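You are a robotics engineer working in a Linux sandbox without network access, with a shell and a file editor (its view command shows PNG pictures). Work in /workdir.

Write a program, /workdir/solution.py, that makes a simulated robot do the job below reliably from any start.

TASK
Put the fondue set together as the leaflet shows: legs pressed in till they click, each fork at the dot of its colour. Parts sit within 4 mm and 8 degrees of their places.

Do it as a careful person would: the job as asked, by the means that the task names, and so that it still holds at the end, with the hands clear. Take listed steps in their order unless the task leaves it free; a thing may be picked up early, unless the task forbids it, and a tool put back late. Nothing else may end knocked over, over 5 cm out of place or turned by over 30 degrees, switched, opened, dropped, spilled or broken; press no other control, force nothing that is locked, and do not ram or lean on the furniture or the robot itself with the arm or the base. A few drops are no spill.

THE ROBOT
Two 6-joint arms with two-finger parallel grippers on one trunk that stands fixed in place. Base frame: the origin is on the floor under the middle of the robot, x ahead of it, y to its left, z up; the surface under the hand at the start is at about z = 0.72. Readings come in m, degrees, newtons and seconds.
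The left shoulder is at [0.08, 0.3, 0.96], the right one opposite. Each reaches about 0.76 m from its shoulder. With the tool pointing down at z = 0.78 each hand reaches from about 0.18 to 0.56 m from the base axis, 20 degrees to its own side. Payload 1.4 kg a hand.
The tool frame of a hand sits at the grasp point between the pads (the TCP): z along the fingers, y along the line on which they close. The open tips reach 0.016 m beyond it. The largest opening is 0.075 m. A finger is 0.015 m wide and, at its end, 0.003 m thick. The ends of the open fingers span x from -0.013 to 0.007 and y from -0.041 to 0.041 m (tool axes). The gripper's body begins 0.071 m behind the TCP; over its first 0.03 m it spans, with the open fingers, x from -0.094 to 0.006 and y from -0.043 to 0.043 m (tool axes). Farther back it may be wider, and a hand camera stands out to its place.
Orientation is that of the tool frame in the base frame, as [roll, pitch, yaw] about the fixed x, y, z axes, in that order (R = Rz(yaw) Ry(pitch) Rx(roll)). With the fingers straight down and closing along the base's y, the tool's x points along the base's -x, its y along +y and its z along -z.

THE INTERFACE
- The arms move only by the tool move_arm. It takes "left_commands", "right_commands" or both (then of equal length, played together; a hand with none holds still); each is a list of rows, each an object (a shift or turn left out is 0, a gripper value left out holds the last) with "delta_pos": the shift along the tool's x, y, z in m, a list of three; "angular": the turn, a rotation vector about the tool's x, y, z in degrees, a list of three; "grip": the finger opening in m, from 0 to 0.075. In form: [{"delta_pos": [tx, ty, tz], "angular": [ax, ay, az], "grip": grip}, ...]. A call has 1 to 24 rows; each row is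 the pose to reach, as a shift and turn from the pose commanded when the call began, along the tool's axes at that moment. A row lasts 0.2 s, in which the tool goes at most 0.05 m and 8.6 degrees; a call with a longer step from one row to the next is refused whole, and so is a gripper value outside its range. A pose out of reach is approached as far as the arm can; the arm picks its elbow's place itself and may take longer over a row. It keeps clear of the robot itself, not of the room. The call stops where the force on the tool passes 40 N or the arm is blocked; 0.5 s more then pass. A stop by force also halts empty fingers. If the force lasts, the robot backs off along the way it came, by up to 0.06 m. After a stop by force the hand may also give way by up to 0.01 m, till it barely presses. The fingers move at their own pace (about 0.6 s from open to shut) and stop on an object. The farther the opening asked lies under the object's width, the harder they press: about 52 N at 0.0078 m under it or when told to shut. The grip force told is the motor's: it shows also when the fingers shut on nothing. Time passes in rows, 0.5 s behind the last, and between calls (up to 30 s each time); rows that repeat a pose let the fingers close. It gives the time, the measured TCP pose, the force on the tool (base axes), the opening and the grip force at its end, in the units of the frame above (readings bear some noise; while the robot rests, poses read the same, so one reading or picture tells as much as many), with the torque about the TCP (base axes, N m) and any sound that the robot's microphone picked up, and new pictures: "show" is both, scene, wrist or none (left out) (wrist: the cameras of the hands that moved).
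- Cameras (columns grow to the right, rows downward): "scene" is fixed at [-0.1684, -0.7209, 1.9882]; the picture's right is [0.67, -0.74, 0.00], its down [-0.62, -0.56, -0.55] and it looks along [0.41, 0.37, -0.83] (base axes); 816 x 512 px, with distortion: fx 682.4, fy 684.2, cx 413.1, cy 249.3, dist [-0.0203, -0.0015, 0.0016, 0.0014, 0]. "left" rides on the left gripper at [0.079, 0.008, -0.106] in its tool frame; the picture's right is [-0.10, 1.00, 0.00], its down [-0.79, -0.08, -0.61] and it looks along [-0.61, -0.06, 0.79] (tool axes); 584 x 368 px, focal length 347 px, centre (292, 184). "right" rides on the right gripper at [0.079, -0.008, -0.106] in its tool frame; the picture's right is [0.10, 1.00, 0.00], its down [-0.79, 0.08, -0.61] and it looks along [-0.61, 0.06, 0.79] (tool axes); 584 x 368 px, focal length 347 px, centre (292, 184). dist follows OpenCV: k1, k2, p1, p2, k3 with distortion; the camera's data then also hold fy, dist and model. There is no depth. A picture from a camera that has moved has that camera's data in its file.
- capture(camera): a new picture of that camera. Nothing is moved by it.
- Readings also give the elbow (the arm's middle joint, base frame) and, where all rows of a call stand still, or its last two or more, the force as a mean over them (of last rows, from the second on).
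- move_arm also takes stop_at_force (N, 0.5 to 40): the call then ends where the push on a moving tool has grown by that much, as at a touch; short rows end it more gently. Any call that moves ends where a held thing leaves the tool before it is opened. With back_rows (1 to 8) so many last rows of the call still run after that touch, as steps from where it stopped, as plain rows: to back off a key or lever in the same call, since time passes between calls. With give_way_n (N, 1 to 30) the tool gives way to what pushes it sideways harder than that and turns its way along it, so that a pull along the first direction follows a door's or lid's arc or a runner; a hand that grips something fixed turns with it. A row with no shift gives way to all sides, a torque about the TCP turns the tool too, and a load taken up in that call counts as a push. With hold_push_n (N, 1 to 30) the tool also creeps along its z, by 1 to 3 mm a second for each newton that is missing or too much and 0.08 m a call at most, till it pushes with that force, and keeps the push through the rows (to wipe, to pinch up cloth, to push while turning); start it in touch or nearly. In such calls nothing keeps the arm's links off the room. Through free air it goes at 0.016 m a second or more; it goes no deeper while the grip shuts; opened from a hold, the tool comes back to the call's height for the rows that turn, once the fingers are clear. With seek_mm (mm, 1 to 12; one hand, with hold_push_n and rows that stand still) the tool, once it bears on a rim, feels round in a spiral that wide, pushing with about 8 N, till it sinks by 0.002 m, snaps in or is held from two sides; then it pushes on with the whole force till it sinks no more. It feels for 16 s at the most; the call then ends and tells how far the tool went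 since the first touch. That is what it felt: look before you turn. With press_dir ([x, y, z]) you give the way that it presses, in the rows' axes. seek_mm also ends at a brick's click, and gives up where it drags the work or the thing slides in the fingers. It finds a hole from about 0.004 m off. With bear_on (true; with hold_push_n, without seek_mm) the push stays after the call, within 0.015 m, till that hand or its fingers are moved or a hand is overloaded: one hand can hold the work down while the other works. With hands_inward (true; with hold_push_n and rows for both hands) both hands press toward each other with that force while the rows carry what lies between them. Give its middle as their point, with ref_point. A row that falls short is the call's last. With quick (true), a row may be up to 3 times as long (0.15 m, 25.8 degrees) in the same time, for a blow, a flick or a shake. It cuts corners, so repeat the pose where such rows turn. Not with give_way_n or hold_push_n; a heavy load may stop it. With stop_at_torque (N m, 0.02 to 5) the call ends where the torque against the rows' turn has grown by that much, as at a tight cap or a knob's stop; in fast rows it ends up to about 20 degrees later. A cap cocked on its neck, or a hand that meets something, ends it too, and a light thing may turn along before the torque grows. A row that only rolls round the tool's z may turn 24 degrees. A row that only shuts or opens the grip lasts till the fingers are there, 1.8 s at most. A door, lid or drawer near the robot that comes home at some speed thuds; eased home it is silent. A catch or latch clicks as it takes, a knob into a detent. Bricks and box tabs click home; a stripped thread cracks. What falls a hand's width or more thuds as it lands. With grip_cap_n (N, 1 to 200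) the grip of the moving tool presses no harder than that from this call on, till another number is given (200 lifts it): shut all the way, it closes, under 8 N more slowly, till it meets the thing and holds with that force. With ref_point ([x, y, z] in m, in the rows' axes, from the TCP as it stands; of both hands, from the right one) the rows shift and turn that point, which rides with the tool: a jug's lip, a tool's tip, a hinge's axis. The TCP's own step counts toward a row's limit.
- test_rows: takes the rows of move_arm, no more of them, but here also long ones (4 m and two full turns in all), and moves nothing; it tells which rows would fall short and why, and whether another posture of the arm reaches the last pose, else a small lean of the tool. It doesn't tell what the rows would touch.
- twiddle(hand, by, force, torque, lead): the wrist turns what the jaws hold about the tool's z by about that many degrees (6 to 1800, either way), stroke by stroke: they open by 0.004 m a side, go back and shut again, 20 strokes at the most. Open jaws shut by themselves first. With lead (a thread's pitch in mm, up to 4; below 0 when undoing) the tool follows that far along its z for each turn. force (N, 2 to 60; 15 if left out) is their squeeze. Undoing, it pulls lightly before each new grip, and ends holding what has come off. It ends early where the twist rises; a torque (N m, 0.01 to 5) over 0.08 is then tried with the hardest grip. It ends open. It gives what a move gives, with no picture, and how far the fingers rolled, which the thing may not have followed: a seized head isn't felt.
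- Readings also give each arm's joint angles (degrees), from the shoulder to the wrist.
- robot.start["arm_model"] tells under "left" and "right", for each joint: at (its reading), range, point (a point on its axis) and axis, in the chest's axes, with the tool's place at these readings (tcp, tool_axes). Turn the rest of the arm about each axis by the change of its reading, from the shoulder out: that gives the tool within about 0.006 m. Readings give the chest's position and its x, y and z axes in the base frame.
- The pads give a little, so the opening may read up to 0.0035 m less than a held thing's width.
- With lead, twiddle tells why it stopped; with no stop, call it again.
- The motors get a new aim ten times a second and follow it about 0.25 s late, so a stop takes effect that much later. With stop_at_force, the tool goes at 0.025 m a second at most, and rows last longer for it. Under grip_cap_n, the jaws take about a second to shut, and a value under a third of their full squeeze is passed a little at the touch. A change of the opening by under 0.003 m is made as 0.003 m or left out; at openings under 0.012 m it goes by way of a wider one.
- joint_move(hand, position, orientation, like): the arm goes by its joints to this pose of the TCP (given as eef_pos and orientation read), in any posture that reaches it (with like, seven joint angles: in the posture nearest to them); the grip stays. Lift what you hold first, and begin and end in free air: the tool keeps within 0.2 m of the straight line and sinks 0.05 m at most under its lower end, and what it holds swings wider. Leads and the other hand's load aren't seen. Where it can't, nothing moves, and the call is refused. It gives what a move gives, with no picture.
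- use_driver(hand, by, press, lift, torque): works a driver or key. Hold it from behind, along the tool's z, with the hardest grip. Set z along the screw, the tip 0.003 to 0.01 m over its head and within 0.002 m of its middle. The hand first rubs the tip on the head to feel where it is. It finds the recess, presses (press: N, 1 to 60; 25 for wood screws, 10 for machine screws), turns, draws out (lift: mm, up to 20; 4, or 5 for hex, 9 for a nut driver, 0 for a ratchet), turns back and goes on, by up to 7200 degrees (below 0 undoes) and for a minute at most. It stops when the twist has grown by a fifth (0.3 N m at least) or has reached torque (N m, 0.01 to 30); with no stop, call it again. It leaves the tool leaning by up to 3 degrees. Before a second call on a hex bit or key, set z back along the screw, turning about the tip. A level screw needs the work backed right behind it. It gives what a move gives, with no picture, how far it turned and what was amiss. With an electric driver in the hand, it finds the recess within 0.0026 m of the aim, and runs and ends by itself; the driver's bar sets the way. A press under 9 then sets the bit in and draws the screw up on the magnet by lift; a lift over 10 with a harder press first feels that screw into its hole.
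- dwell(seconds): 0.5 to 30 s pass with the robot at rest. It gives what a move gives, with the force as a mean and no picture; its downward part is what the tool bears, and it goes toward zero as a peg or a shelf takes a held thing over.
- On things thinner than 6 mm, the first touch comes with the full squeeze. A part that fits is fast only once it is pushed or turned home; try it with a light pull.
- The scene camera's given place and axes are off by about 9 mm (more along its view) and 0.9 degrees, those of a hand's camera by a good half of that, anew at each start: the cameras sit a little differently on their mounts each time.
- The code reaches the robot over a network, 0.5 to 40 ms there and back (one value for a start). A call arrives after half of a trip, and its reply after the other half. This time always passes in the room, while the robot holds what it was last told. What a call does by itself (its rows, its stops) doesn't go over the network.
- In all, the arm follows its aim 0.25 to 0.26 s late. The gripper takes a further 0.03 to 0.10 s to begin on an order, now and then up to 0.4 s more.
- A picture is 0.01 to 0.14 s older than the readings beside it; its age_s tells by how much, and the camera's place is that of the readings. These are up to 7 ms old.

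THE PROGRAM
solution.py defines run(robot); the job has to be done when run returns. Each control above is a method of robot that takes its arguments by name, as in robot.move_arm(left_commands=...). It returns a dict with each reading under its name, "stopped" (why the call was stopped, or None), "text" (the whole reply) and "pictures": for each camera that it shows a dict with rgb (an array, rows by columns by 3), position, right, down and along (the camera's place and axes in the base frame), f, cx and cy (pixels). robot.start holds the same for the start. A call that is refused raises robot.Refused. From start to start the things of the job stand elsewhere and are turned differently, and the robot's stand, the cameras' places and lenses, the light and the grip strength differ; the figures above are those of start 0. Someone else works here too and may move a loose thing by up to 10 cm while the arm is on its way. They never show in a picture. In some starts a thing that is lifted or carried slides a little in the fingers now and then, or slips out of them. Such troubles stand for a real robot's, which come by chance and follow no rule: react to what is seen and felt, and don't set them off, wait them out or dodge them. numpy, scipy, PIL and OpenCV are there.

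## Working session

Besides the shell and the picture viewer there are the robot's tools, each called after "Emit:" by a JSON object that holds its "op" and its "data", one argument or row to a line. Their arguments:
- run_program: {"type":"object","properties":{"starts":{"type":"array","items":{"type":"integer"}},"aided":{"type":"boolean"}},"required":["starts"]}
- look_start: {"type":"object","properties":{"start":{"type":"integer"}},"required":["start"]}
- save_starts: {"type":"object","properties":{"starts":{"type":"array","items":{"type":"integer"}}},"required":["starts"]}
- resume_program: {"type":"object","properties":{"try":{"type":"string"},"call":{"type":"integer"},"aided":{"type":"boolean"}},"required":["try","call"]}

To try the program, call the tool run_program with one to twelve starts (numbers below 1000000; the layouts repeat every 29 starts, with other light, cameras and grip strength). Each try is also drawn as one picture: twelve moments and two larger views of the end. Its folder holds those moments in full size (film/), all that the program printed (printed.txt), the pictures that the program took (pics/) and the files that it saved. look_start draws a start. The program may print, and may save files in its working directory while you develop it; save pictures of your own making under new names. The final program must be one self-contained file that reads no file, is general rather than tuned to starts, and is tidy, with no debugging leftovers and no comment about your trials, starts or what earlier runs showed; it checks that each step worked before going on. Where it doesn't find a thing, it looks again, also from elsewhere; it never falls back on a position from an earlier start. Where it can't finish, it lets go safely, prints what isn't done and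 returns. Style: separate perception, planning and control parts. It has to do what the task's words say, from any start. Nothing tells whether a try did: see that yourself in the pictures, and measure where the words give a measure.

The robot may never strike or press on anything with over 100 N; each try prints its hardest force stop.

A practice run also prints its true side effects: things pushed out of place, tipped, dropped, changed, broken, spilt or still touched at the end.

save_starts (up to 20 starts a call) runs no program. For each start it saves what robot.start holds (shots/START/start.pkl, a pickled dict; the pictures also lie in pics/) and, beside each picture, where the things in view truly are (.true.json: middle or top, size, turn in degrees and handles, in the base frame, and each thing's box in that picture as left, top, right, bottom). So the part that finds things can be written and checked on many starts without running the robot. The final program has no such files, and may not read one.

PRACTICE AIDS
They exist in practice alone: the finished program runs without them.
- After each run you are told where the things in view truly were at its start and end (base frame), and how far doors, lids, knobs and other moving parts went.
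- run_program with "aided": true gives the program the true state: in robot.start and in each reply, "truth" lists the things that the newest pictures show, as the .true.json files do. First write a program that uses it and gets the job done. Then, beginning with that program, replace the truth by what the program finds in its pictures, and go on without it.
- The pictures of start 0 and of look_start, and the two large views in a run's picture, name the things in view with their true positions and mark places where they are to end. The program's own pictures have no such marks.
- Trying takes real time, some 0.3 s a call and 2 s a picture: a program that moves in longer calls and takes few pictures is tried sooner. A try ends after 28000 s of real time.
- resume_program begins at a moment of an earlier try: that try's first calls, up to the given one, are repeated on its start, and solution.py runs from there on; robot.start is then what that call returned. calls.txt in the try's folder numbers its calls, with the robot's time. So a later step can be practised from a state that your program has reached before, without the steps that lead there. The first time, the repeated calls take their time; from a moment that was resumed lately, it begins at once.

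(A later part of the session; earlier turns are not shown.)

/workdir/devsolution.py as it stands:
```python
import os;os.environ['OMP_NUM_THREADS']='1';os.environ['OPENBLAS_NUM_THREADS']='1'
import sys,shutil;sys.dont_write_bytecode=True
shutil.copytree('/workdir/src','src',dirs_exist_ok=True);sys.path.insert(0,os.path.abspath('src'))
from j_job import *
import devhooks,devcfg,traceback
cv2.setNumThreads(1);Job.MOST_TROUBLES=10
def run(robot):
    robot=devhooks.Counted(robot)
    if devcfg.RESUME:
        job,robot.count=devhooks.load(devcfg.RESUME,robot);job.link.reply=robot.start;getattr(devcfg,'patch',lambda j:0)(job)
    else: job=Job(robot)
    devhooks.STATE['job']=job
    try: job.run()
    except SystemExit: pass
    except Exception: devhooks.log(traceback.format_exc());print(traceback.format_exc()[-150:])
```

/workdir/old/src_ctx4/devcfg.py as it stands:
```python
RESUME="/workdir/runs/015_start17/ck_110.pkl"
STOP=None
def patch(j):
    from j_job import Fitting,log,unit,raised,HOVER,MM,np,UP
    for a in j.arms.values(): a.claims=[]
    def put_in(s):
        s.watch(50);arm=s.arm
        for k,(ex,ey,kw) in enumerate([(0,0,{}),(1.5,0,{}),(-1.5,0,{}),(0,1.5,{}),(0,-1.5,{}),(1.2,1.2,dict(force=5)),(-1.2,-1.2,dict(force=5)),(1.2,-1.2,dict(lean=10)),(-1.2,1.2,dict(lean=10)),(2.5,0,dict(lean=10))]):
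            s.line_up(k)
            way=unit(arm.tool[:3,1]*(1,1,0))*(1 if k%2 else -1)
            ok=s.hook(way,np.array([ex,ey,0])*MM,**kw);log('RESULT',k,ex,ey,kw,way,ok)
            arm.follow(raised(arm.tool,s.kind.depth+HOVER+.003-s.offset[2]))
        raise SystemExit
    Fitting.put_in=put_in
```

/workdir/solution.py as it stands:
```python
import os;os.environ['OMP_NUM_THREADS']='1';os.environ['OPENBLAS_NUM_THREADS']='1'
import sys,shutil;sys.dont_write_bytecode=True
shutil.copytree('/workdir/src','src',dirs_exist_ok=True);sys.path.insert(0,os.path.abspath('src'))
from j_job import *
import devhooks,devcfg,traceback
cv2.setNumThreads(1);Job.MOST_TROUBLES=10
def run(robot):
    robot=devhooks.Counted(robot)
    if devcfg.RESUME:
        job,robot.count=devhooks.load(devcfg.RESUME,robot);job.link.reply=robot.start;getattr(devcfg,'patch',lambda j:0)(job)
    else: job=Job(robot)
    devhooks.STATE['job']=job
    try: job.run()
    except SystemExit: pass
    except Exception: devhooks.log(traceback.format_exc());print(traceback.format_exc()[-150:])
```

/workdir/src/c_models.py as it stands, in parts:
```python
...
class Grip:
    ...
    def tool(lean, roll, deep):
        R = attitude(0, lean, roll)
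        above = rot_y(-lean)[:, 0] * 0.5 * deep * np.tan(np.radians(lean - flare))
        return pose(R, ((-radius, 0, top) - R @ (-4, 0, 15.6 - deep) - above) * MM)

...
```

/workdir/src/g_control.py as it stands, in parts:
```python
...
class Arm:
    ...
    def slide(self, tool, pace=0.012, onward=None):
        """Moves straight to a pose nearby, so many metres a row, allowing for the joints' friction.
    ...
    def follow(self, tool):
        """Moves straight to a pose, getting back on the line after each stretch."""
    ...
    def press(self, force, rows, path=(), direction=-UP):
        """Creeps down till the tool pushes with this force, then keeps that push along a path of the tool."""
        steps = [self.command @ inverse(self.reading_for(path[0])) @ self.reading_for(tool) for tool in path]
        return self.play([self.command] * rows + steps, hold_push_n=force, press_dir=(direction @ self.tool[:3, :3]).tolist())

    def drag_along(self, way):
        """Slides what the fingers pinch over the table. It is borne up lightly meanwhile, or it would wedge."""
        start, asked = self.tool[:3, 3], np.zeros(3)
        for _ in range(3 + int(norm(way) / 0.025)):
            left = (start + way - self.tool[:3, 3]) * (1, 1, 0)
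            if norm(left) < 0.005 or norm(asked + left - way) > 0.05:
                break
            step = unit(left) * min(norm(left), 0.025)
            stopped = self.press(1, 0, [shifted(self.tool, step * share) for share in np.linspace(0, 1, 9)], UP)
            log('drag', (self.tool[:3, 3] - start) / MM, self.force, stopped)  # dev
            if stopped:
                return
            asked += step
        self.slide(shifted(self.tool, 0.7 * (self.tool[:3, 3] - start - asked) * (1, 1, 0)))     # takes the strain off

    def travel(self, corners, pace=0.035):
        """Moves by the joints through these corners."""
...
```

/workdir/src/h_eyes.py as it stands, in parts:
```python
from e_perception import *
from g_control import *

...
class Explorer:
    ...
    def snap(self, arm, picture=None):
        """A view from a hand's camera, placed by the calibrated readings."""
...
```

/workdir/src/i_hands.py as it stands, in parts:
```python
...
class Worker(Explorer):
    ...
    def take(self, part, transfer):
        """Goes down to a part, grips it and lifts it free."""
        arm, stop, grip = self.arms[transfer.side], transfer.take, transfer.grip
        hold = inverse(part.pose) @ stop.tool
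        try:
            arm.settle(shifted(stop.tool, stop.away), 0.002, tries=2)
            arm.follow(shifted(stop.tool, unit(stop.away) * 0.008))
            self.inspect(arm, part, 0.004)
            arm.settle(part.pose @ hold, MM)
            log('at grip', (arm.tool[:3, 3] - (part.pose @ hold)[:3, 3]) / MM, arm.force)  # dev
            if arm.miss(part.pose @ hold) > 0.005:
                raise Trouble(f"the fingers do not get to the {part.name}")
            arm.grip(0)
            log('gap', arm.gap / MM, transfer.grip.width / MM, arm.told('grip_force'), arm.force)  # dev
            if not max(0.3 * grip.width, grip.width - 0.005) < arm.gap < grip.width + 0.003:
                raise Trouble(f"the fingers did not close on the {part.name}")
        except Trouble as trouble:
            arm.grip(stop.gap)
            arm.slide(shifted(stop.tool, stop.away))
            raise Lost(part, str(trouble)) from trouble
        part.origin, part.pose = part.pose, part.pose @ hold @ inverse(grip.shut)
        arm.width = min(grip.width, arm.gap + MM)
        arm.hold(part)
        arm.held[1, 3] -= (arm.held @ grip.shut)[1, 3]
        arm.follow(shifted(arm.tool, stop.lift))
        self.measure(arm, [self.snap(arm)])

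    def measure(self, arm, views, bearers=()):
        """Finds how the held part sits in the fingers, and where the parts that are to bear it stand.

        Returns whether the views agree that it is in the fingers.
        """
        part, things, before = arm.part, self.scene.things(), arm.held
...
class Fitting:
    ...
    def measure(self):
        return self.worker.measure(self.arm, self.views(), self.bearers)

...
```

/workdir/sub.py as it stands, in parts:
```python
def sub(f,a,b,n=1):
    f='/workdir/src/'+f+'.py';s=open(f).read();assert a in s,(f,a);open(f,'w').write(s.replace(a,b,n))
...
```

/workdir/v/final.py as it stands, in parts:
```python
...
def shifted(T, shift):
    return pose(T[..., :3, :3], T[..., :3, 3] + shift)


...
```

```bash
cd /workdir && cat src/e_perception.py
```

```text
from c_models import *
from d_edges import *

# =============================================================================
# Perception: finding the camera's seat, the base and the parts
# =============================================================================

LIKELY, SURE = 0.5, 0.6      # shares of a body's edges that have to show


def find_mount(side, picture, gap):
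    """Where a hand's camera truly sits, from the outline of the fingers in its picture."""
    view, hand = View(picture, np.eye(4)), Body(finger_outline(gap), inverse(CAMERA_MOUNT[side]))
    expected, shifts = hand.pose, lattice(0.013, (0.0012, 0.001, 0.0012), hand.pose[:3, :3])
    hand.pose = shifted(hand.pose, shifts[Trace(view, hand).scan(shifts).argmax()])
    fit([(view, hand)], {hand: (expected, spread(5, 0.35))}, reaches=(2, 1.5, 1, 1))
    return inverse(hand.pose)


def support(views, body, others=()):
    """The share of a body's edges that the views show, in their weakest direction, and the edges' length."""
    found, length = np.array([Trace(view, body, others).support() for view in views]).transpose(1, 0, 2)
    mean = found.sum() / (length.sum() + 1e-9)
    weakest = ((found + 5 * mean) / (length + 5)).min(1)
    weights = np.sqrt(length.sum(1))
    return float(weakest @ weights / (weights.sum() + 1e-9)), float(length.sum() / 3)


def orient(view, bodies, reach, others=()):
    """Finds the camera's pose, within a reach, from bodies that stand still. Returns its covariance, or None."""
    expected, others = view.pose, [*bodies, *others]
    bodies = [body for body in bodies if view.inside(view.project(body.skin[::5])[0]).any()]
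    step, swing = (0.002, round(reach / 0.014) * 2) if reach > 0.01 else (0.001, 0)
    rolls, shifts = range(-swing, swing + 1, 2), lattice((reach, reach, min(reach, 0.012)), (step, step, 3 * step), expected[:3, :3])
    best = -np.inf, expected
    for roll in rolls:
        view.pose = expected @ pose(rot_z(roll))
        traces = [trace for trace in (Trace(view.shrunk(2), body, others) for body in bodies) if len(trace) > 10]
        if traces:
            scores = sum(trace.scan(shifts) for trace in traces) * (1 - 0.15 * (norm(shifts, axis=1) / shifts.max()) ** 2)
            best = max(best, (scores.max(), shifted(view.pose, -shifts[scores.argmax()])), key=lambda b: b[0])
    view.pose = best[1]
    covariance = fit([(view, body) for body in bodies], {view: (expected, spread(reach / 3 / MM, reach / 0.01))},
                     others, (5, 4, 3, 2, 1.5, 1) if reach > 0.01 else (3, 2, 1.5, 1))
    shares, lengths = np.reshape([support([view], body, others) for body in bodies], (-1, 2)).T
    if lengths.sum() > 60 and shares @ lengths > 0.45 * lengths.sum():
        return covariance[view]
    view.pose = expected
    return None


def track(views, part, others, reach, angle, poses=()):
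    """Fits a part that lies at its last pose, or else within a reach of it or of one of some others.

    Returns the share of its edges that show; None if the views could hardly show any.
    """
    expected, best = part.pose, (-1.0, None)
    if sum(Trace(view, part, others).project()[2].sum() for view in views) < 20:
        return None
    step = np.maximum(np.divide(reach, 7), MM)
    coarse = [view.shrunk(int(np.clip(1.4 * step.max() * view.f / norm(view.place - part.middle), 1, 4))) for view in views]
    scanned, near, wide = likeliest(coarse, part, [expected, *poses], lattice(reach, step), others), (3, 2, 1.5, 1), (6, 4, 3, 2, 1.5, 1)
    for start, reaches, doubt in ((expected, near, 0), (scanned, near, 0.05), (expected, wide, 0.08), (scanned, wide, 0.08)):
        if reaches is near or best[0] < SURE:
            part.pose = start
            fit([(view, part) for view in views], {part: (start, spread(0.4 * np.divide(reach, MM), angle))}, others, reaches)
            best = max(best, (support(views, part, others)[0] - doubt, part.pose), key=lambda b: b[0])
    part.pose = best[1]
    if len(part.kind.turns) == len(ROUND):
        part.pose = pose(align(expected[:3, 2], part.pose[:3, 2]) @ expected[:3, :3], part.place)
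    return best[0]


def guesses(views, shape, centre, reach, yaws, count):
    """The likeliest places of a large upright body near a point, from shrunk views."""
    small, shifts, found = [view.shrunk(3) for view in views], lattice((0.04, 0.04, 0), 0.005), []
    for tile, yaw in product(lattice((*reach, 0), 0.08), yaws):
        body = Body(shape, pose(rot_z(yaw), centre + tile))
        traces = [trace for trace in (Trace(view, body) for view in small) if len(trace) > 20]
        if traces:
            scores = sum(trace.scan(shifts, 200) for trace in traces)
            found.append((scores.max(), shifted(body.pose, shifts[scores.argmax()])))
    best = []
    for _, T in sorted(found, key=lambda f: -f[0]):
        if len(best) < count and all(distance > 0.03 or angle > 12 for distance, angle in (apart(T, B) for B in best)):
            best.append(T)
    return best


def find_base(view):
    """The base, as one picture of a camera that is not yet calibrated shows it, or None."""
    expected, best = view.pose, (0, None)
    for T in guesses([view], BASE, np.array([0.43, -0.06, MAT]), (0.09, 0.17), range(0, 360, 6), 5):
        base = Body(BASE, T, "base")
        if orient(view, [base], 0.04) is not None:
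            share, length = support([view], base)
            T = expected @ inverse(view.pose) @ T
            if share > 0.62 and length > 250 and share * length > best[0]:
                best = share * length, Body(BASE, pose(rot_z(yaw_of(T)), (*T[:2, 3], MAT)), "base")
        view.pose = expected
    return best[1]


def table_tint(views, base):
    """The tint of the bare table round the base."""
    points = lattice((0.25, 0.42, 0), 0.012) + (0.52, base.place[1], MAT)
    tints = np.vstack([view.shrunk(2).tints(points[view.sees(points, [base])]) for view in views])
    return np.median(tints[tints[:, 2] > np.median(tints[:, 2]) - 0.7], axis=0)


def colours(tints):
    """Which of these tints count as each colour."""
    warm, green, light = tints.T
    return {"blue": warm < -0.8, "grey": (warm > -0.8) & (warm < -0.27), "black": light < -0.8,
            "green": (green > 0.07 + 0.25 * np.maximum(warm, 0)) & (warm < 0.65),
            "brass": (warm > 0.35) & (green > 0.12), "orange": (warm > 0.2) & (green < 0.01)}


def has_its_colours(views, part, others):
    inner = part.middle + 0.93 * (part.skin - part.middle)
    tints = np.vstack([view.tints(inner[view.sees(inner, others)]) for view in views])
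    found = colours(tints)
    return len(tints) > 20 and all(found[name].mean() >= share for name, share in part.kind.colours.items())


def best_views(views, body, others, count):
    """The views that show the most of a body, the nearer ones counting more."""
    points = body.skin[::max(1, len(body.shape.skin) // 25)]
    worth = np.array([view.sees(points, others).mean() ** 2 / norm(view.place - body.middle) for view in views])
    return [views[k] for k in np.argsort(-worth)[:count] if worth[k] > 0.15 * worth.max()]


def fit_loosely(views, body, prior, others):
    """Fits a body to views whose poses are each a little off. Returns its support, and the views as moved."""
    views = [copy(view) for view in views]
    fit([(view, body) for view in views],
        {body: (body.pose, prior), **{view: (view.pose, spread(1.5, 0.25)) for view in views}}, others)
    share, length = support(views, body, others)
    return share * min(1.0, length / 60), views


def likeliest(views, body, poses, shifts, others):
    """The best of these poses of a body, each after the best of the shifts."""
    best = -np.inf, body.pose
    for T in poses:
        traces = [trace for trace in (Trace(view, body.at(T), others) for view in views) if len(trace) > 5]
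        if traces:
            scores = sum(trace.scan(shifts, 60) for trace in traces) / np.sqrt(sum(t.project()[2].sum() for t in traces) + 20)
            if scores.max() > best[0]:
                best = scores.max(), shifted(T, shifts[scores.argmax()])
    return best[1]


def find_fixture(views, others, shape, T, reach, swing):
    """The pose of a large upright body that stands within this reach and swing of a pose, or None."""
    body, best = Body(shape, T), (0.4, None)
    views = best_views(views, body, others, 8)
    for body.pose in guesses(views, shape, body.place, reach, yaw_of(T) + np.arange(-swing, swing + 1, 3), 3):
        share = fit_loosely(best_views(views, body, others, 6), body, spread(5, (0.3, 0.3, 3)), others)[0]
        best = max(best, (share, pose(rot_z(yaw_of(body.pose)), (*body.place[:2], T[2, 3]))), key=lambda b: b[0])
    return best[1]


def find_fixtures(views, scene):
    """Adds to the scene the rack with its forks, the holders with their legs and the leaflet, if the views show them."""
    rack = find_fixture(views, scene.things(), FULL_RACK, pose(p=(0.39, -0.54, MAT)), (0.09, 0.09), 9)
    holders = None if rack is None else find_fixture(views, scene.things(), FULL_HOLDERS, rack @ pose(p=HOLDERS_AT), (0, 0), 3)
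    if holders is not None:
        scene.rack = Body(RACK_SHAPE, rack, "rack")
        scene.holders = [Body(HOLDER, holders @ T, "holder") for T in HOLDERS_IN_ROW]
        scene.parts += [Part(KINDS["fork"], rack @ T) for T in FORKS_IN_RACK]
        scene.parts += [Part(KINDS["leg"], holder.pose) for holder in scene.holders]
        leaflet = find_fixture(views, scene.things(), LEAFLET, rack @ pose(p=(0.32, 0.16, TABLE - MAT)), (0.09, 0.09), 18)
        scene.leaflet = None if leaflet is None else Body(LEAFLET, leaflet, "leaflet")


class ColourMap:
    """For each cell of the table, the share of the views that see each colour at a height above it."""

    CELL = 0.005

    def __init__(self, views, scene, height):
        xs, ys = np.arange(0.13, 0.86, self.CELL), np.arange(-0.74, 0.46, self.CELL)
        self.cells = np.stack(np.meshgrid(xs, ys, [0.0], indexing="ij"), -1)[:, :, 0]
        points = self.cells.reshape(-1, 3)
        points[:, 2] = scene.ground(points)
        on_board, points, total = points[:, 2] > MAT + MM, points + UP * height, np.zeros(len(points))
        free = TABLE_TOP.distance(apply(inverse(scene.rack.pose), points)) < 0.008
        if scene.leaflet:
            free &= LEAFLET.distance(apply(inverse(scene.leaflet.pose), points)) > 0.01
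        shares = {name: np.zeros(len(points)) for name in colours(np.zeros((0, 3)))}
        for view in views:
            seen = free & view.sees(points, scene.things())
            weight = (0.3 / norm(points[seen] - view.place, axis=1)) ** 2
            total[seen] += weight
            for name, found in colours(view.shrunk(2).tints(points[seen])).items():
                shares[name][seen] += weight * found
        shares["orange"][on_board] = 0
        self.shares = {name: (share / (total + 0.1)).reshape(len(xs), -1) for name, share in shares.items()}
        self.known = (total / (total + 0.1)).reshape(len(xs), -1)

    def spots(self, kind, attitudes):
        """Places where a patch of a kind's size and colours stands out, the clearest first."""
        share = sum(self.shares[name] for name in kind.colours)
        half = int(kind.shape.radius / self.CELL) + 4
        under = lattice((half * self.CELL, half * self.CELL, 0), self.CELL) - UP * 0.3
        scores = np.zeros_like(share)
        for R in attitudes:
            back = inverse(pose(R, -R @ kind.shape.bounds.mean(0)))
            patch = kind.shape.hides(apply(back, UP * 50), apply(back, under)).reshape(2 * half + 1, -1).astype(np.float32)
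            around = cv2.dilate(patch, np.ones((7, 7))) - cv2.dilate(patch, np.ones((3, 3)))
            inside, outside, known = (cv2.filter2D(image, -1, mask / mask.sum())
                                      for image, mask in ((share, patch), (share, around), (self.known, around)))
            scores = np.maximum(scores, inside - outside / (known + 0.02))
        peaks = (scores >= cv2.dilate(scores, np.ones((half | 1, half | 1)))) & (scores > 0.09)
        return self.cells[peaks][np.argsort(-scores[peaks])]


def attitudes(kind, fallen):
    """Groups of the ways in which a part may stand, or lie once it has fallen over."""
    turns = list(rot_z([0] if len(kind.turns) == len(ROUND) else np.arange(0, 360 / len(kind.turns), 10)))
    if not fallen:
        tilts = (14, 27) if len(turns) == 1 else (12,)
        return [turns, [turn(heading(yaw) * tilt) @ R for tilt in tilts for yaw in range(0, 360, 60) for R in turns]]
    on_side, upside_down = [rot_z(yaw) @ rot_y(90) for yaw in range(0, 360, 15)], [R @ rot_y(180) for R in turns]
    return [on_side] if kind.is_rod else [upside_down] if kind.shape.radius > 0.06 else [on_side, upside_down]


def recognise(views, scene, kind, poses, reach, grounded=True):
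    """The support for a part of this kind within a reach of one of these poses, and that part."""
    part, others = Part(kind, poses[0]), scene.things()
    chosen = best_views(views, part, others, 5)
    if not chosen:
        return 0.0, part
    part.pose = likeliest([view.shrunk(2) for view in chosen[:4]], part, poses,
                          lattice((reach, reach, 0.005), (0.003, 0.003, 0.005)), others)
    share, moved = fit_loosely(chosen, part, spread(5, 12), others)
    if kind.name == "pot" and share > 0.4:
        part.pose = likeliest([view.shrunk(2) for view in best_views(views, part, others, 10)], Body(HANDLE, part.pose),
                              part.pose @ pose(rot_z(np.arange(0, 360, 4))), lattice(0, 1), others)
        share, moved = fit_loosely(chosen, part, spread(5, 12), others)
    hover = (part.skin[:, 2] - scene.ground(part.skin)).min() * grounded
    clash = min(body.shape.distance(apply(inverse(body.pose), part.skin)).min() for body in others)
    if share < LIKELY or abs(hover) > 0.012 or clash < -0.006 or not has_its_colours(moved, part, others):
        return 0.0, part
    sight = unit(np.mean([unit(part.middle - view.place) for view in chosen], axis=0))
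    part.pose = shifted(part.pose, sight * hover / max(-sight[2], 0.5))
    return share, part


def recognise_at(views, scene, kind, spots, fallen, reach=None):
    """The best supported part of this kind that stands, or has fallen over, at one of these spots."""
    best = 0.0, None
    for ways, spot in product(attitudes(kind, fallen), spots):
        if best[0] < SURE:
            poses = [kind.resting(R, spot) for R in ways]
            best = max(best, recognise(views, scene, kind, poses, reach or 0.013 + 0.17 * kind.shape.radius), key=lambda b: b[0])
    return best


def candidates(views, scene, kind, colour_map, fallen, wanted):
    """The supports and the parts of one kind that the views show where the map has its colours, the surest first."""
    spots = [spot for spot in colour_map.spots(kind, attitudes(kind, fallen)[0])
             if all(norm((spot - part.middle)[:2]) > 0.02 and
                    part.shape.distance(apply(inverse(part.pose), [spot + UP * 0.012]))[0] > 0.01 for part in scene.parts)]
    found = []
    for spot in spots[:wanted + 7]:
        if sum(share > SURE for share, _ in found) < wanted:
            share, part = recognise_at(views, scene, kind, [spot], fallen)
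            if share > LIKELY and all(norm(part.middle - rival.middle) > 0.02 for _, rival in found):
                found.append((share, part))
    return sorted(found, key=lambda f: -f[0])[:wanted]


def find_parts(views, scene):
    """Adds to the scene the missing parts that the views show standing on the table."""
    maps = {}
    for name in ("pot", "guard", "ring", "cover", "tin", "cup", "burner", "snuffer"):
        kind, height = KINDS[name], 0.04 if name == "pot" else 0.012
        if kind in scene.missing():
            maps[height] = maps.get(height) or ColourMap(views, scene, height)
            scene.parts += [part for _, part in candidates(views, scene, kind, maps[height], False, kind.count - len(scene.named(name)))]


def find_again(views, scene, kind, poses):
    """The support and the pose of a part that has got away: at one of some poses, under the first of them, or anywhere."""
    def findings():
        for T in poses:
            yield recognise(views, scene, kind, [T], 0.012, False)
        colour_map = ColourMap(views, scene, 0.04 if kind.name == "pot" else 0.012)
        spots = np.array(sorted(lattice((0.05, 0.05, 0), 0.05), key=norm)) + Body(kind.shape, poses[0]).middle
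        spots[:, 2] = scene.ground(spots)
        for fallen in (True,) if kind.is_rod else (False, True):
            yield from candidates(views, scene, kind, colour_map, fallen, 1)
            yield recognise_at(views, scene, kind, spots, fallen, 0.027)

    best = 0.0, None
    for share, part in findings():
        log('  finding', share, part and part.place / MM, part and tilt_of(part.pose))  # dev
        if share > best[0]:
            best = share, part.pose
        if share > SURE:
            break
    return best


def tint_of(view, points, others):
    """The colour that a view shows at these points, as one tint, or None."""
    seen = view.sees(points, others)
    return np.median(view.tints(points[seen]), axis=0) if seen.sum() >= 4 else None


def cap_tint(view, fork, others):
    toward = unit(apply(inverse(fork.pose), view.place) * (1, 1, 0))
    points = [rot_z(angle) @ toward * 7 + UP * z for angle in (-30, -10, 10, 30) for z in (70, 73, 76, 79)]
    return tint_of(view, apply(fork.pose, np.array(points) * MM), others)


def dot_tint(view, base, dot, others):
    return tint_of(view, apply(on_base(base, dot, RAIL + 0.5), lattice((0.002, 0.002, 0), MM)), others)


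def match_colours(caps, dots):
    """For each dot, the number of the cap that has its colour."""
    caps, dots = (np.subtract(tints, np.mean(tints, axis=0)) * (1, 1.5, 0.6) for tints in (caps, dots))
    return linear_sum_assignment(((dots[:, None] - caps) ** 2).sum(2))[1]
```

```bash
cd /workdir && cat src/c_models.py; cat sub.py
```

```text
from b_arm import *

# =============================================================================
# The fondue set: the shapes of its parts, how they may be gripped, where they belong
# =============================================================================

TABLE, MAT = 0.720, 0.729                 # heights of the table and of the mat that the parts come on
BOARD, RAIL, RACK = 17.6, 140.0, 121.5    # mm: tops of the base's board, of its rail and of the fork rack
CENTRE = (-17.5, 0.0)                     # mm in the base's frame, whose x points at the rail
SOCKETS = [tuple(CENTRE + 68.2 * heading(a)[:2]) for a in (0, 120, 240)]
CUP_RINGS = [(x, y) for y in (-113.4, 113.4) for x in (-19.5, -104.9)]
PITCH = [36.1 * (k - 2.5) for k in range(6)]
HOLES, DOTS = [(123.7, y) for y in PITCH], [(112.3, y) for y in PITCH]
LEG_SHOULDER, FORK_TIP, FORK_TOP = 84.7, -114.5, 83.5
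HANDLE_BEARING = 155.0                    # the pot's handle in the leaflet's view from above


def base_shape():
    shape, x, y = Shape(), 142.6, 147.5
    for s, z in product((1, -1), (0, BOARD)):
        shape.line((s * x, 20 - y, z), (s * x, y - 20, z)).line((20 - x, s * y, z), (x - 20, s * y, z))
    shape.box((-x, x), (-y, y), (0, BOARD), edges=False)
    shape.tube((BOARD, BOARD + 5.3), 30.8, 27.5, CENTRE, edges="TtBb")
    for at in CUP_RINGS:
        shape.tube((BOARD, BOARD + 4.2), 26.8, 23.65, at, edges="TtBb")
    for at in SOCKETS:
        shape.tube((BOARD, BOARD + 15.2), 10.6, 6.5, at)
    shape.box((106.5, 134.7), (-125.6, 125.6), (128.5, RAIL))
    for side in ((111.8, 123.3), (-123.3, -111.8)):
        shape.box((111.8, 130.1), side, (BOARD, 128.5))
    for hole, dot in zip(HOLES, DOTS):
        shape.circle(RAIL, 4, hole).circle(RAIL + 0.3, 5, dot)
    return shape


def rack_shape():
    shape = Shape().box((-125.2, 125.2), (-13.2, 13.2), (109.5, RACK))
    for side in ((111, 122.6), (-122.6, -111)):
        shape.box(side, (-9.2, 9.2), (0, 109.5))
    return shape


def ring_shape():
    shape = Shape().tube((0, 12.3), 51.6, 45.2, edges="TtBbw")
    for angle in (0, 120, 240):
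        frame = pose(rot_z(angle))
        shape.tube((0, 8.5), 8.7, 4.2, (68, 0), frame).box((50.6, 60.5), (-4.8, 4.8), (0, 8.5), frame, edges=False)
        for y in (4.8, -4.8):
            shape.line((52, y, 8.5), (59, y, 8.5), frame=frame)
    return shape


def handle_shape():
    frame = pose(rot_y(90), (0.066, 0, 0.0565))
    return Shape().tube((0, 19.3), 5, frame=frame, edges="w").tube((19.3, 82), (7.7, 9.9), frame=frame, edges="TBw")


def pot_shape():
    return (Shape().tube((17, 76.3), 66.3, 63.6, edges="Ttbw").tube((6, 17), (55, 66.3), edges="")
            .tube((0, 6), 44, edges="").joined(HANDLE, np.eye(4)))


def guard_shape():
    return (Shape().tube((0, 3.8), 61, 55, edges="").tube((3.8, 6.4), 68.5, 55, edges="TB")
            .tube((6.4, 9), (68.5, 39.5), (55, 37), edges="").tube((7, 23.1), 39.5, 37.1, edges="Ttbw"))


BASE, RACK_SHAPE, HANDLE = base_shape(), rack_shape(), handle_shape()
BASE_BULK = base_shape().box((111.8, 130.1), (-112, 112), (BOARD, 128.5), edges=False)   # no reaching under the rail
HOLDER = Shape().tube((0, 19), 11.9, 6.75)
LEAFLET = (Shape().line((0, -214, 0), (0, 214, 0), (0, 214, 303), (0, -214, 303), (0, -214, 0), frame=pose(rot_y(28.4)))
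           .box((0, 20), (-214, 214), (0, 303), pose(rot_y(28.4)), edges=False))
# These are in the rack's frame: the rack and the legs' holders are fixed to the mat.
MAT_SHAPE = Shape().box((-139, 220), (-21, 885), (-9, 0), edges=False)
TABLE_TOP = Shape().box((-164, 700), (-290, 925), (-20, 40), edges=False)
NEXT_TABLE = Shape().box((-50, 800), (1025, 1500), (-20, 100), edges=False)
RIGHT_SIDE = (Shape().box((-900, -290), (-500, 25), (-729, 500), edges=False)
              .box((-900, 900), (-500, -310), (-729, 900), edges=False))      # the chest of drawers and the wall
RACK_FROM_BASE = np.array([-0.04, -0.43, 0])                                  # roughly
HOLDERS_AT = (0.19, 0.804, 0)
ELBOW_ROOM = Shape().tube((-50, 100), 120, edges="")      # the space that a hand needs round a part


@dataclass
class Grip:
    """A way to hold a part: the tool's pose in the part's frame, and the width between the pads."""
    tool: np.ndarray
    width: float
    cost: float
    shut: np.ndarray = None       # the tool's pose in the part's frame once the pads have turned the part

    def __post_init__(self):
        self.shut = self.tool if self.shut is None else self.shut


def pinch(point, azimuth, tilt, level, short=0.0, most=12.0):
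    """The tool's pose when the fingertips' lowest corner is level with a point (mm) of the part.

    The upright line through that point crosses the middle of the pads so many mm higher up, or
    lies beyond their middle by short; the pads reach past it by so many mm at the most.
    """
    R = attitude(0, tilt)
    u, _, v = R @ np.insert(FINGER_PROFILE[[0, 1, 2, 3, -1]], 1, 0, axis=1).T
    share = (v.min() + level - v) / (np.roll(v, -1) - v + 1e-9)
    crossings = (u + share * (np.roll(u, -1) - u))[(share >= 0) & (share < 1)]
    middle = np.clip(crossings.mean(), *((crossings.max() - most, np.inf) if tilt > 0 else (-np.inf, crossings.min() + most)))
    return pose(rot_z(azimuth) @ R, (np.array(point) - rot_z(azimuth) @ (middle + short * np.sign(tilt), 0, v.min())) * MM)


def grips_across(width, heights, level, tilts, lean_cost, shorts=(0,)):
    """Grips across a round part; heights maps each height of the fingertips to its cost."""
    return [Grip(pinch((0, 0, z), 0, tilt, level(z), short), width * MM,
                 cost + lean_cost * ((tilt - 10) / 30) ** 2 + 0.25 * short)
            for z, cost in heights.items() for tilt in tilts for short in shorts if not short or abs(tilt) >= 40]


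def grips_at_stretch(radius, top, flare):
    """Grips on the near wall of a cup that the arm only just reaches. They tip it up as they shut."""
    def tool(lean, roll, deep):
        R = attitude(0, lean, roll)
        above = rot_y(-lean)[:, 0] * 0.5 * deep * np.tan(np.radians(lean - flare))
        return pose(R, ((-radius, 0, top) - R @ (-4, 0, 15.6 - deep) - above) * MM)

    return [Grip(tool(lean, roll, 11), 6 * MM, 0.06 * lean - 0.5, tool(flare, roll, 11 / np.cos(np.radians(lean - flare))))
            for lean, roll in product((40, 45, 50, 55, 60), (90, -90))]


def grips_with_tips(width, heights):
    """Grips that reach only just past the axis of a rod, and so can take it off the table."""
    grips = []
    for z, tilt in product(heights, (60, 70, 80, 90, 105, -45, -60, -75, -90, -105)):
        R = attitude(0, tilt)
        corners = np.insert(FINGER_PROFILE, 1, 0, axis=1) @ R.T
        tip = corners[np.argmax(corners[:, 0] * tilt)]
        grips.append(Grip(pose(R, ((np.sign(tilt) * (width / 2 - 2.3), 0, z) - tip) * MM), width * MM, 1.0))
    return grips


def grips_on_wall(radius, width, z, level, angles, tilts, lean_cost):
    """Grips with one finger inside a round wall and one outside."""
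    return [Grip(pinch(radius * heading(angle) + UP * z, angle + way, tilt, level, most=np.inf), width * MM,
                 lean_cost * ((tilt - 10) / 30) ** 2)
            for angle in angles for way in (90, -90) for tilt in tilts]


@dataclass(eq=False)
class Kind:
    """A kind of part."""
    name: str
    shape: Shape
    grips: list
    turns: np.ndarray     # the turns about its axis that leave it looking the same
    depth: float          # how far it goes down into its place
    play: float           # how far off it may be and still go in
    colours: dict         # the least share that each of its colours has in a picture of it
    count: int = 1
    drops: tuple = (0,)   # how far over its place it may be let go, the best first

    @property
    def is_rod(self):
        return self.name in ("leg", "fork")

    @property
    def holds(self):
        """Its grips as they are once the fingers have shut."""
        return [Grip(grip.shut, grip.width, grip.cost) for grip in self.grips]

    def resting(self, R, spot):
        """Its pose when it is turned like this and rests with its middle over a spot."""
        middle = R @ self.shape.bounds.mean(0)
        return pose(R, spot - middle * (1, 1, 0) - UP * (self.shape.skin @ R[2]).min())


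ROUND = np.arange(0, 360, 10.0)
TILTS = (-60, -50, -40, -30, -20, -10, 0, 10, 20, 30, 40, 45, 50, 54, 57, 60)
LEANS = (-10, 5, 20, 35, 45)
KINDS = {kind.name: kind for kind in (
    Kind("burner", Shape().tube((0, 29.7), 26.05, 22.65).tube((0, 4), 22.65, edges="T"),
         grips_across(51.8, {10: 0, 17: 0.4}, lambda z: 8, TILTS, 0.5, (0, 8, 15)), ROUND, 5.3 * MM, 1.6 * MM,
         {"grey": 0.06}),
    Kind("tin", Shape().tube((0, 35.2), 21.35, edges="TBw").circle(35.4, 18.9),
         grips_across(42.7, {26.5: 0, 23: 0.8, 15: 1}, lambda z: 5, TILTS, 0.4, (0, 7)),
         ROUND, 25 * MM, 1.0 * MM, {"blue": 0.12}, drops=(0.003, 0.005, 0.007)),
    Kind("cover", Shape().tube((0, 24.9), 29.85, 26.8, edges="TBw").tube((23.9, 26.9), 28, 11.7, edges="Ttb"),
         grips_across(59.7, {6: 0, 13: 0.4}, lambda z: 8, TILTS, 0.8, (0, 8)), ROUND, 8 * MM, 0.7 * MM, {"brass": 0.4}),
    Kind("snuffer", Shape().tube((0, 4.5), 10, edges="").tube((4.5, 7.3), 19.6, edges="TBw")
         .tube((7.3, 26), 7.3, edges="TBw"),
         grips_across(14.6, {11: 0, 15: 0.5}, lambda z: 7, TILTS, 0.5), ROUND, 4.5 * MM, 1.5 * MM, {"grey": 0.25}),
    Kind("leg", Shape().tube((0, LEG_SHOULDER), 5.7, edges="TBw").tube((LEG_SHOULDER, 96.3), 2.95, edges="Tw"),
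         grips_across(11.4, {45: 0, 57: 0.1, 68: 0.4}, lambda z: 10, TILTS, 0.3) + grips_with_tips(11.4, (45, 60, 75)),
         ROUND, 15.2 * MM, 0.8 * MM, {"black": 0.4}, 3),
    Kind("cup", Shape().tube((0, 34.4), (20.5, 26.8), (17.4, 24)).tube((0, 4.6), 17.9, edges="T"),
         grips_across(53, {19: 0, 24: 0.5}, lambda z: 34 - z, TILTS, 0.3, (0, 8)) + grips_at_stretch(25.4, 34.4, 10.4),
         ROUND, 4.2 * MM, 3 * MM, {"green": 0.1, "grey": 0}, 4),
    Kind("fork", Shape().tube((0, FORK_TOP), (6.55, 6.85), edges="TBw").circle(65.6, 6.85).tube((-9, 0), 3.7, edges="w")
         .tube((-17, -9), (1.6, 3.7), edges="w").tube((-88, -17), 1.6, edges="w").tube((FORK_TIP, -88), 3, edges=""),
         grips_across(13.6, {18: 0.1, 33: 0, 48: 0.2}, lambda z: 10, (20, 30, 40, 50, 55, 60, 65, 70), 0.1)
         + grips_with_tips(13.6, (20, 40, 60)), ROUND, -FORK_TIP * MM, 1.2 * MM, {"orange": 0.15}, 6),
    Kind("ring", ring_shape(), grips_on_wall(48.4, 6.4, 2.5, 9.8, (35, 48, 60, 72, 85), LEANS, 0.6),
         np.array([0, 120, 240.0]), 11.6 * MM, 1.2 * MM, {"black": 0.3}),
    Kind("pot", pot_shape(), grips_on_wall(65, 4.5, 53, 23, range(40, 321, 20), LEANS, 0.6),
         np.array([0.0]), 6 * MM, 1.2 * MM, {"grey": 0.1, "orange": 0.05}),
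    Kind("guard", guard_shape(), grips_on_wall(38.3, 2.4, 12, 11, (0,), LEANS, 0.6), ROUND, 3.8 * MM, 1.5 * MM,
         {"grey": 0.25}))}


FORKS_IN_RACK = [pose(p=(x * MM, 0, RACK * MM)) for x in PITCH]
HOLDERS_IN_ROW = [pose(p=(0, y * MM, 0)) for y in (-50, 0, 50)]
FULL_RACK, FULL_HOLDERS = rack_shape(), Shape()
for _frame in FORKS_IN_RACK:
    FULL_RACK.joined(KINDS["fork"].shape, _frame)
for _frame in HOLDERS_IN_ROW:
    FULL_HOLDERS.joined(HOLDER, _frame).joined(KINDS["leg"].shape, _frame)


class Part(Body):
    """One part of the set."""

    def __init__(self, kind, T):
        super().__init__(kind.shape, T, kind.name)
        self.kind = kind
        self.origin = T           # where it was last taken from
        self.seat = None          # where it sits, once it is in its place

    @property
    def stuck(self):
        """How far it has to be drawn along its axis to come free: a rod stands only in a hole."""
        return self.kind.depth + 0.004 if self.kind.is_rod and tilt_of(self.pose) < 25 else 0.0


def on_base(base, at, z, angle=0.0):
    """The pose of something that stands at this point (mm) of the base."""
    return base.pose @ pose(rot_z(angle), np.r_[at, z] * MM)


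@dataclass(eq=False)
class Seat:
    """The place of one part: on the base or on another part, at a point (mm) and a turn in the base's axes."""
    kind: Kind
    base: Body
    bearer: Body
    at: tuple
    angle: float = 0.0
    wants: Part = None    # the part that belongs here, where not any of its kind will do

    @property
    def clear(self):
        """How far over this place a part is free of all that stands there; the tin stands out of the burner."""
        return self.kind.depth + (0.015 if self.kind.name == "cover" else 0.004)

    @property
    def pose(self):
        return pose(self.base.pose[:3, :3], self.bearer.place) @ pose(rot_z(self.angle), np.multiply(self.at, MM))

    def holds(self, T):
        """Whether a part at this pose sits well in this place."""
        turned = np.abs(wrap(yaw_of(T) - yaw_of(self.pose) - self.kind.turns)).min()
        return norm(T[:3, 3] - self.pose[:3, 3]) < 0.0036 and tilt_of(T) < 5 and turned < 5.5


STEPS = {"burner": (None, [(*CENTRE, BOARD)]),
         "tin": ("burner", [(0, 0, 4.3)]),
         "cover": ("burner", [(0, 0, 22)]),
         "snuffer": ("cover", [(0, 0, 22.2)]),
         "leg": (None, [(*at, BOARD) for at in SOCKETS]),
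         "cup": (None, [(*at, BOARD) for at in CUP_RINGS]),
         "fork": (None, [(*at, RAIL) for at in HOLES]),
         "ring": (None, [(*CENTRE, BOARD + LEG_SHOULDER)]),
         "pot": ("ring", [(0, 0, 6.3)]),
         "guard": ("pot", [(0, 0, 72.5)])}      # the leaflet's steps: what each kind of part sits on, and where


class Scene:
    """What is known of the things on the table."""

    def __init__(self):
        self.base = self.rack = self.leaflet = None
        self.holders, self.parts = [], []

    def named(self, name):
        return [part for part in self.parts if part.name == name]

    def things(self, *without):
        """The bodies that a camera can see."""
        return [body for body in (self.base, self.rack, self.leaflet, *self.holders, *self.parts)
                if body and body not in without]

    def seats(self, name):
        """The places for the parts of one kind."""
        bearer, points = STEPS[name]
        return [Seat(KINDS[name], self.base, self.named(bearer)[0] if bearer else self.base, point,
                     HANDLE_BEARING * (name == "pot")) for point in points]

    def assembly(self):
        return [self.base, *(part for part in self.parts if part.seat)]

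    def loose(self, name=None):
        """The parts, of one kind or of all, that are not in their places."""
        return [part for part in self.parts if not part.seat and name in (None, part.name)]

    def move_base(self, T):
        """Notes that the base, with all that sits on it, stands at this pose."""
        shift = pose(rot_z(yaw_of(T)), (*T[:2, 3], MAT)) @ inverse(self.base.pose)
        for body in self.assembly():
            body.pose = shift @ body.pose

    def missing(self):
        """The kinds of which not all parts have been found."""
        return [kind for kind in KINDS.values() if len(self.named(kind.name)) < kind.count]

    def ground(self, points):
        """The height of the table, the mat or the board at each of these points."""
        heights = np.full(len(points), TABLE)
        for body, shape, top in ((self.rack, MAT_SHAPE, MAT), (self.base, BASE, MAT + BOARD * MM)):
            if body:
                local = apply(inverse(body.pose), points)[:, :2]
                heights[((local > shape.bounds[0, :2]) & (local < shape.bounds[1, :2])).all(1)] = top
        return heights

    def obstacles(self, *without):
        """The bodies that a hand has to keep clear of."""
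        bodies = [Body(BASE_BULK, body.pose, body.name) if body is self.base else body for body in self.things(*without)]
        if self.rack:
            return bodies + [Body(shape, self.rack.pose) for shape in (MAT_SHAPE, NEXT_TABLE, RIGHT_SIDE)]
        return bodies + [Body(RIGHT_SIDE, pose(p=base.place + RACK_FROM_BASE)) for base in bodies]
def sub(f,a,b,n=1):
    f='/workdir/src/'+f+'.py';s=open(f).read();assert a in s,(f,a);open(f,'w').write(s.replace(a,b,n))
def between(f,a,b,new):
    "replace from marker a up to (not including) marker b (None: end)"
    f='/workdir/src/'+f+'.py';s=open(f).read();i=s.index(a);j=s.index(b,i+1) if b else len(s);open(f,'w').write(s[:i]+new+s[j:])
```

```bash
cd /workdir && python3 - <<'E'
from sub import *
sub('g_control','''        self.slide(shifted(self.tool, 0.7 * (self.tool[:3, 3] - start - asked) * (1, 1, 0)))     # takes the strain off
''','''        self.slide(shifted(self.tool, 0.7 * (self.tool[:3, 3] - start - asked) * (1, 1, 0)))     # takes the strain off
        self.press(1, 4)
''')
sub('i_hands','''        arm.follow(shifted(arm.tool, stop.lift))
        self.measure(arm, [self.snap(arm)])

''','''        arm.follow(shifted(arm.tool, stop.lift))
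        if not part.kind.is_rod:          # one view does not tell how a rod leans
            centred = arm.held
            self.measure(arm, [self.snap(arm)])
            if abs(arm.held[1, 3] - centred[1, 3]) > 0.003:       # the pads leave it no room for that
                arm.held, part.pose = centred, arm.tool @ centred

''')
E
cd src && python3 -c "import j_job" && cd .. && cmp devsolution.py solution.py; cat lg rw; cat src/devcfg.py
```

```text
#!/bin/bash
# lg RUN [pattern]: condensed log
f=$(ls -d /workdir/runs/$1*|head -1)/log.txt
grep -E "${2:-====|hover|pressed|pecked|FOUND|clicked|down|PLACED|Trouble|Error|line [0-9]+|caps|missing}" $f | sed 's/ bias.*//' | cut -c1-${3:-130}
#!/bin/bash
# rw RUN from to side: condensed raw readings
f=$(ls -d /workdir/runs/$1*|head -1)/raw.txt
python3 - "$f" $2 $3 ${4:-right} <<'P'
import sys,re
f,a,b,s=sys.argv[1],int(sys.argv[2]),int(sys.argv[3]),sys.argv[4]
for l in open(f):
    n=int(l.split()[0])
    if a<=n<=b:
        g=lambda k:(re.search(s+'_'+k+r': (\[.*?\]|\S+)',l) or [0,''])[1].replace(' ','')
        h=l.split('|')[0];x=re.findall(r'heard[^;]*|out of reach[^;]*',l)
        print(n,re.sub(r", 'press_dir': \[.*?\]",'',h[len(str(n))+10:]).replace("'",'').replace(' ','')[:60],g('eef_pos'),g('force'),g('finger_gap'),*[y[:60] for y in x])
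P
RESUME=None
STOP=None
```

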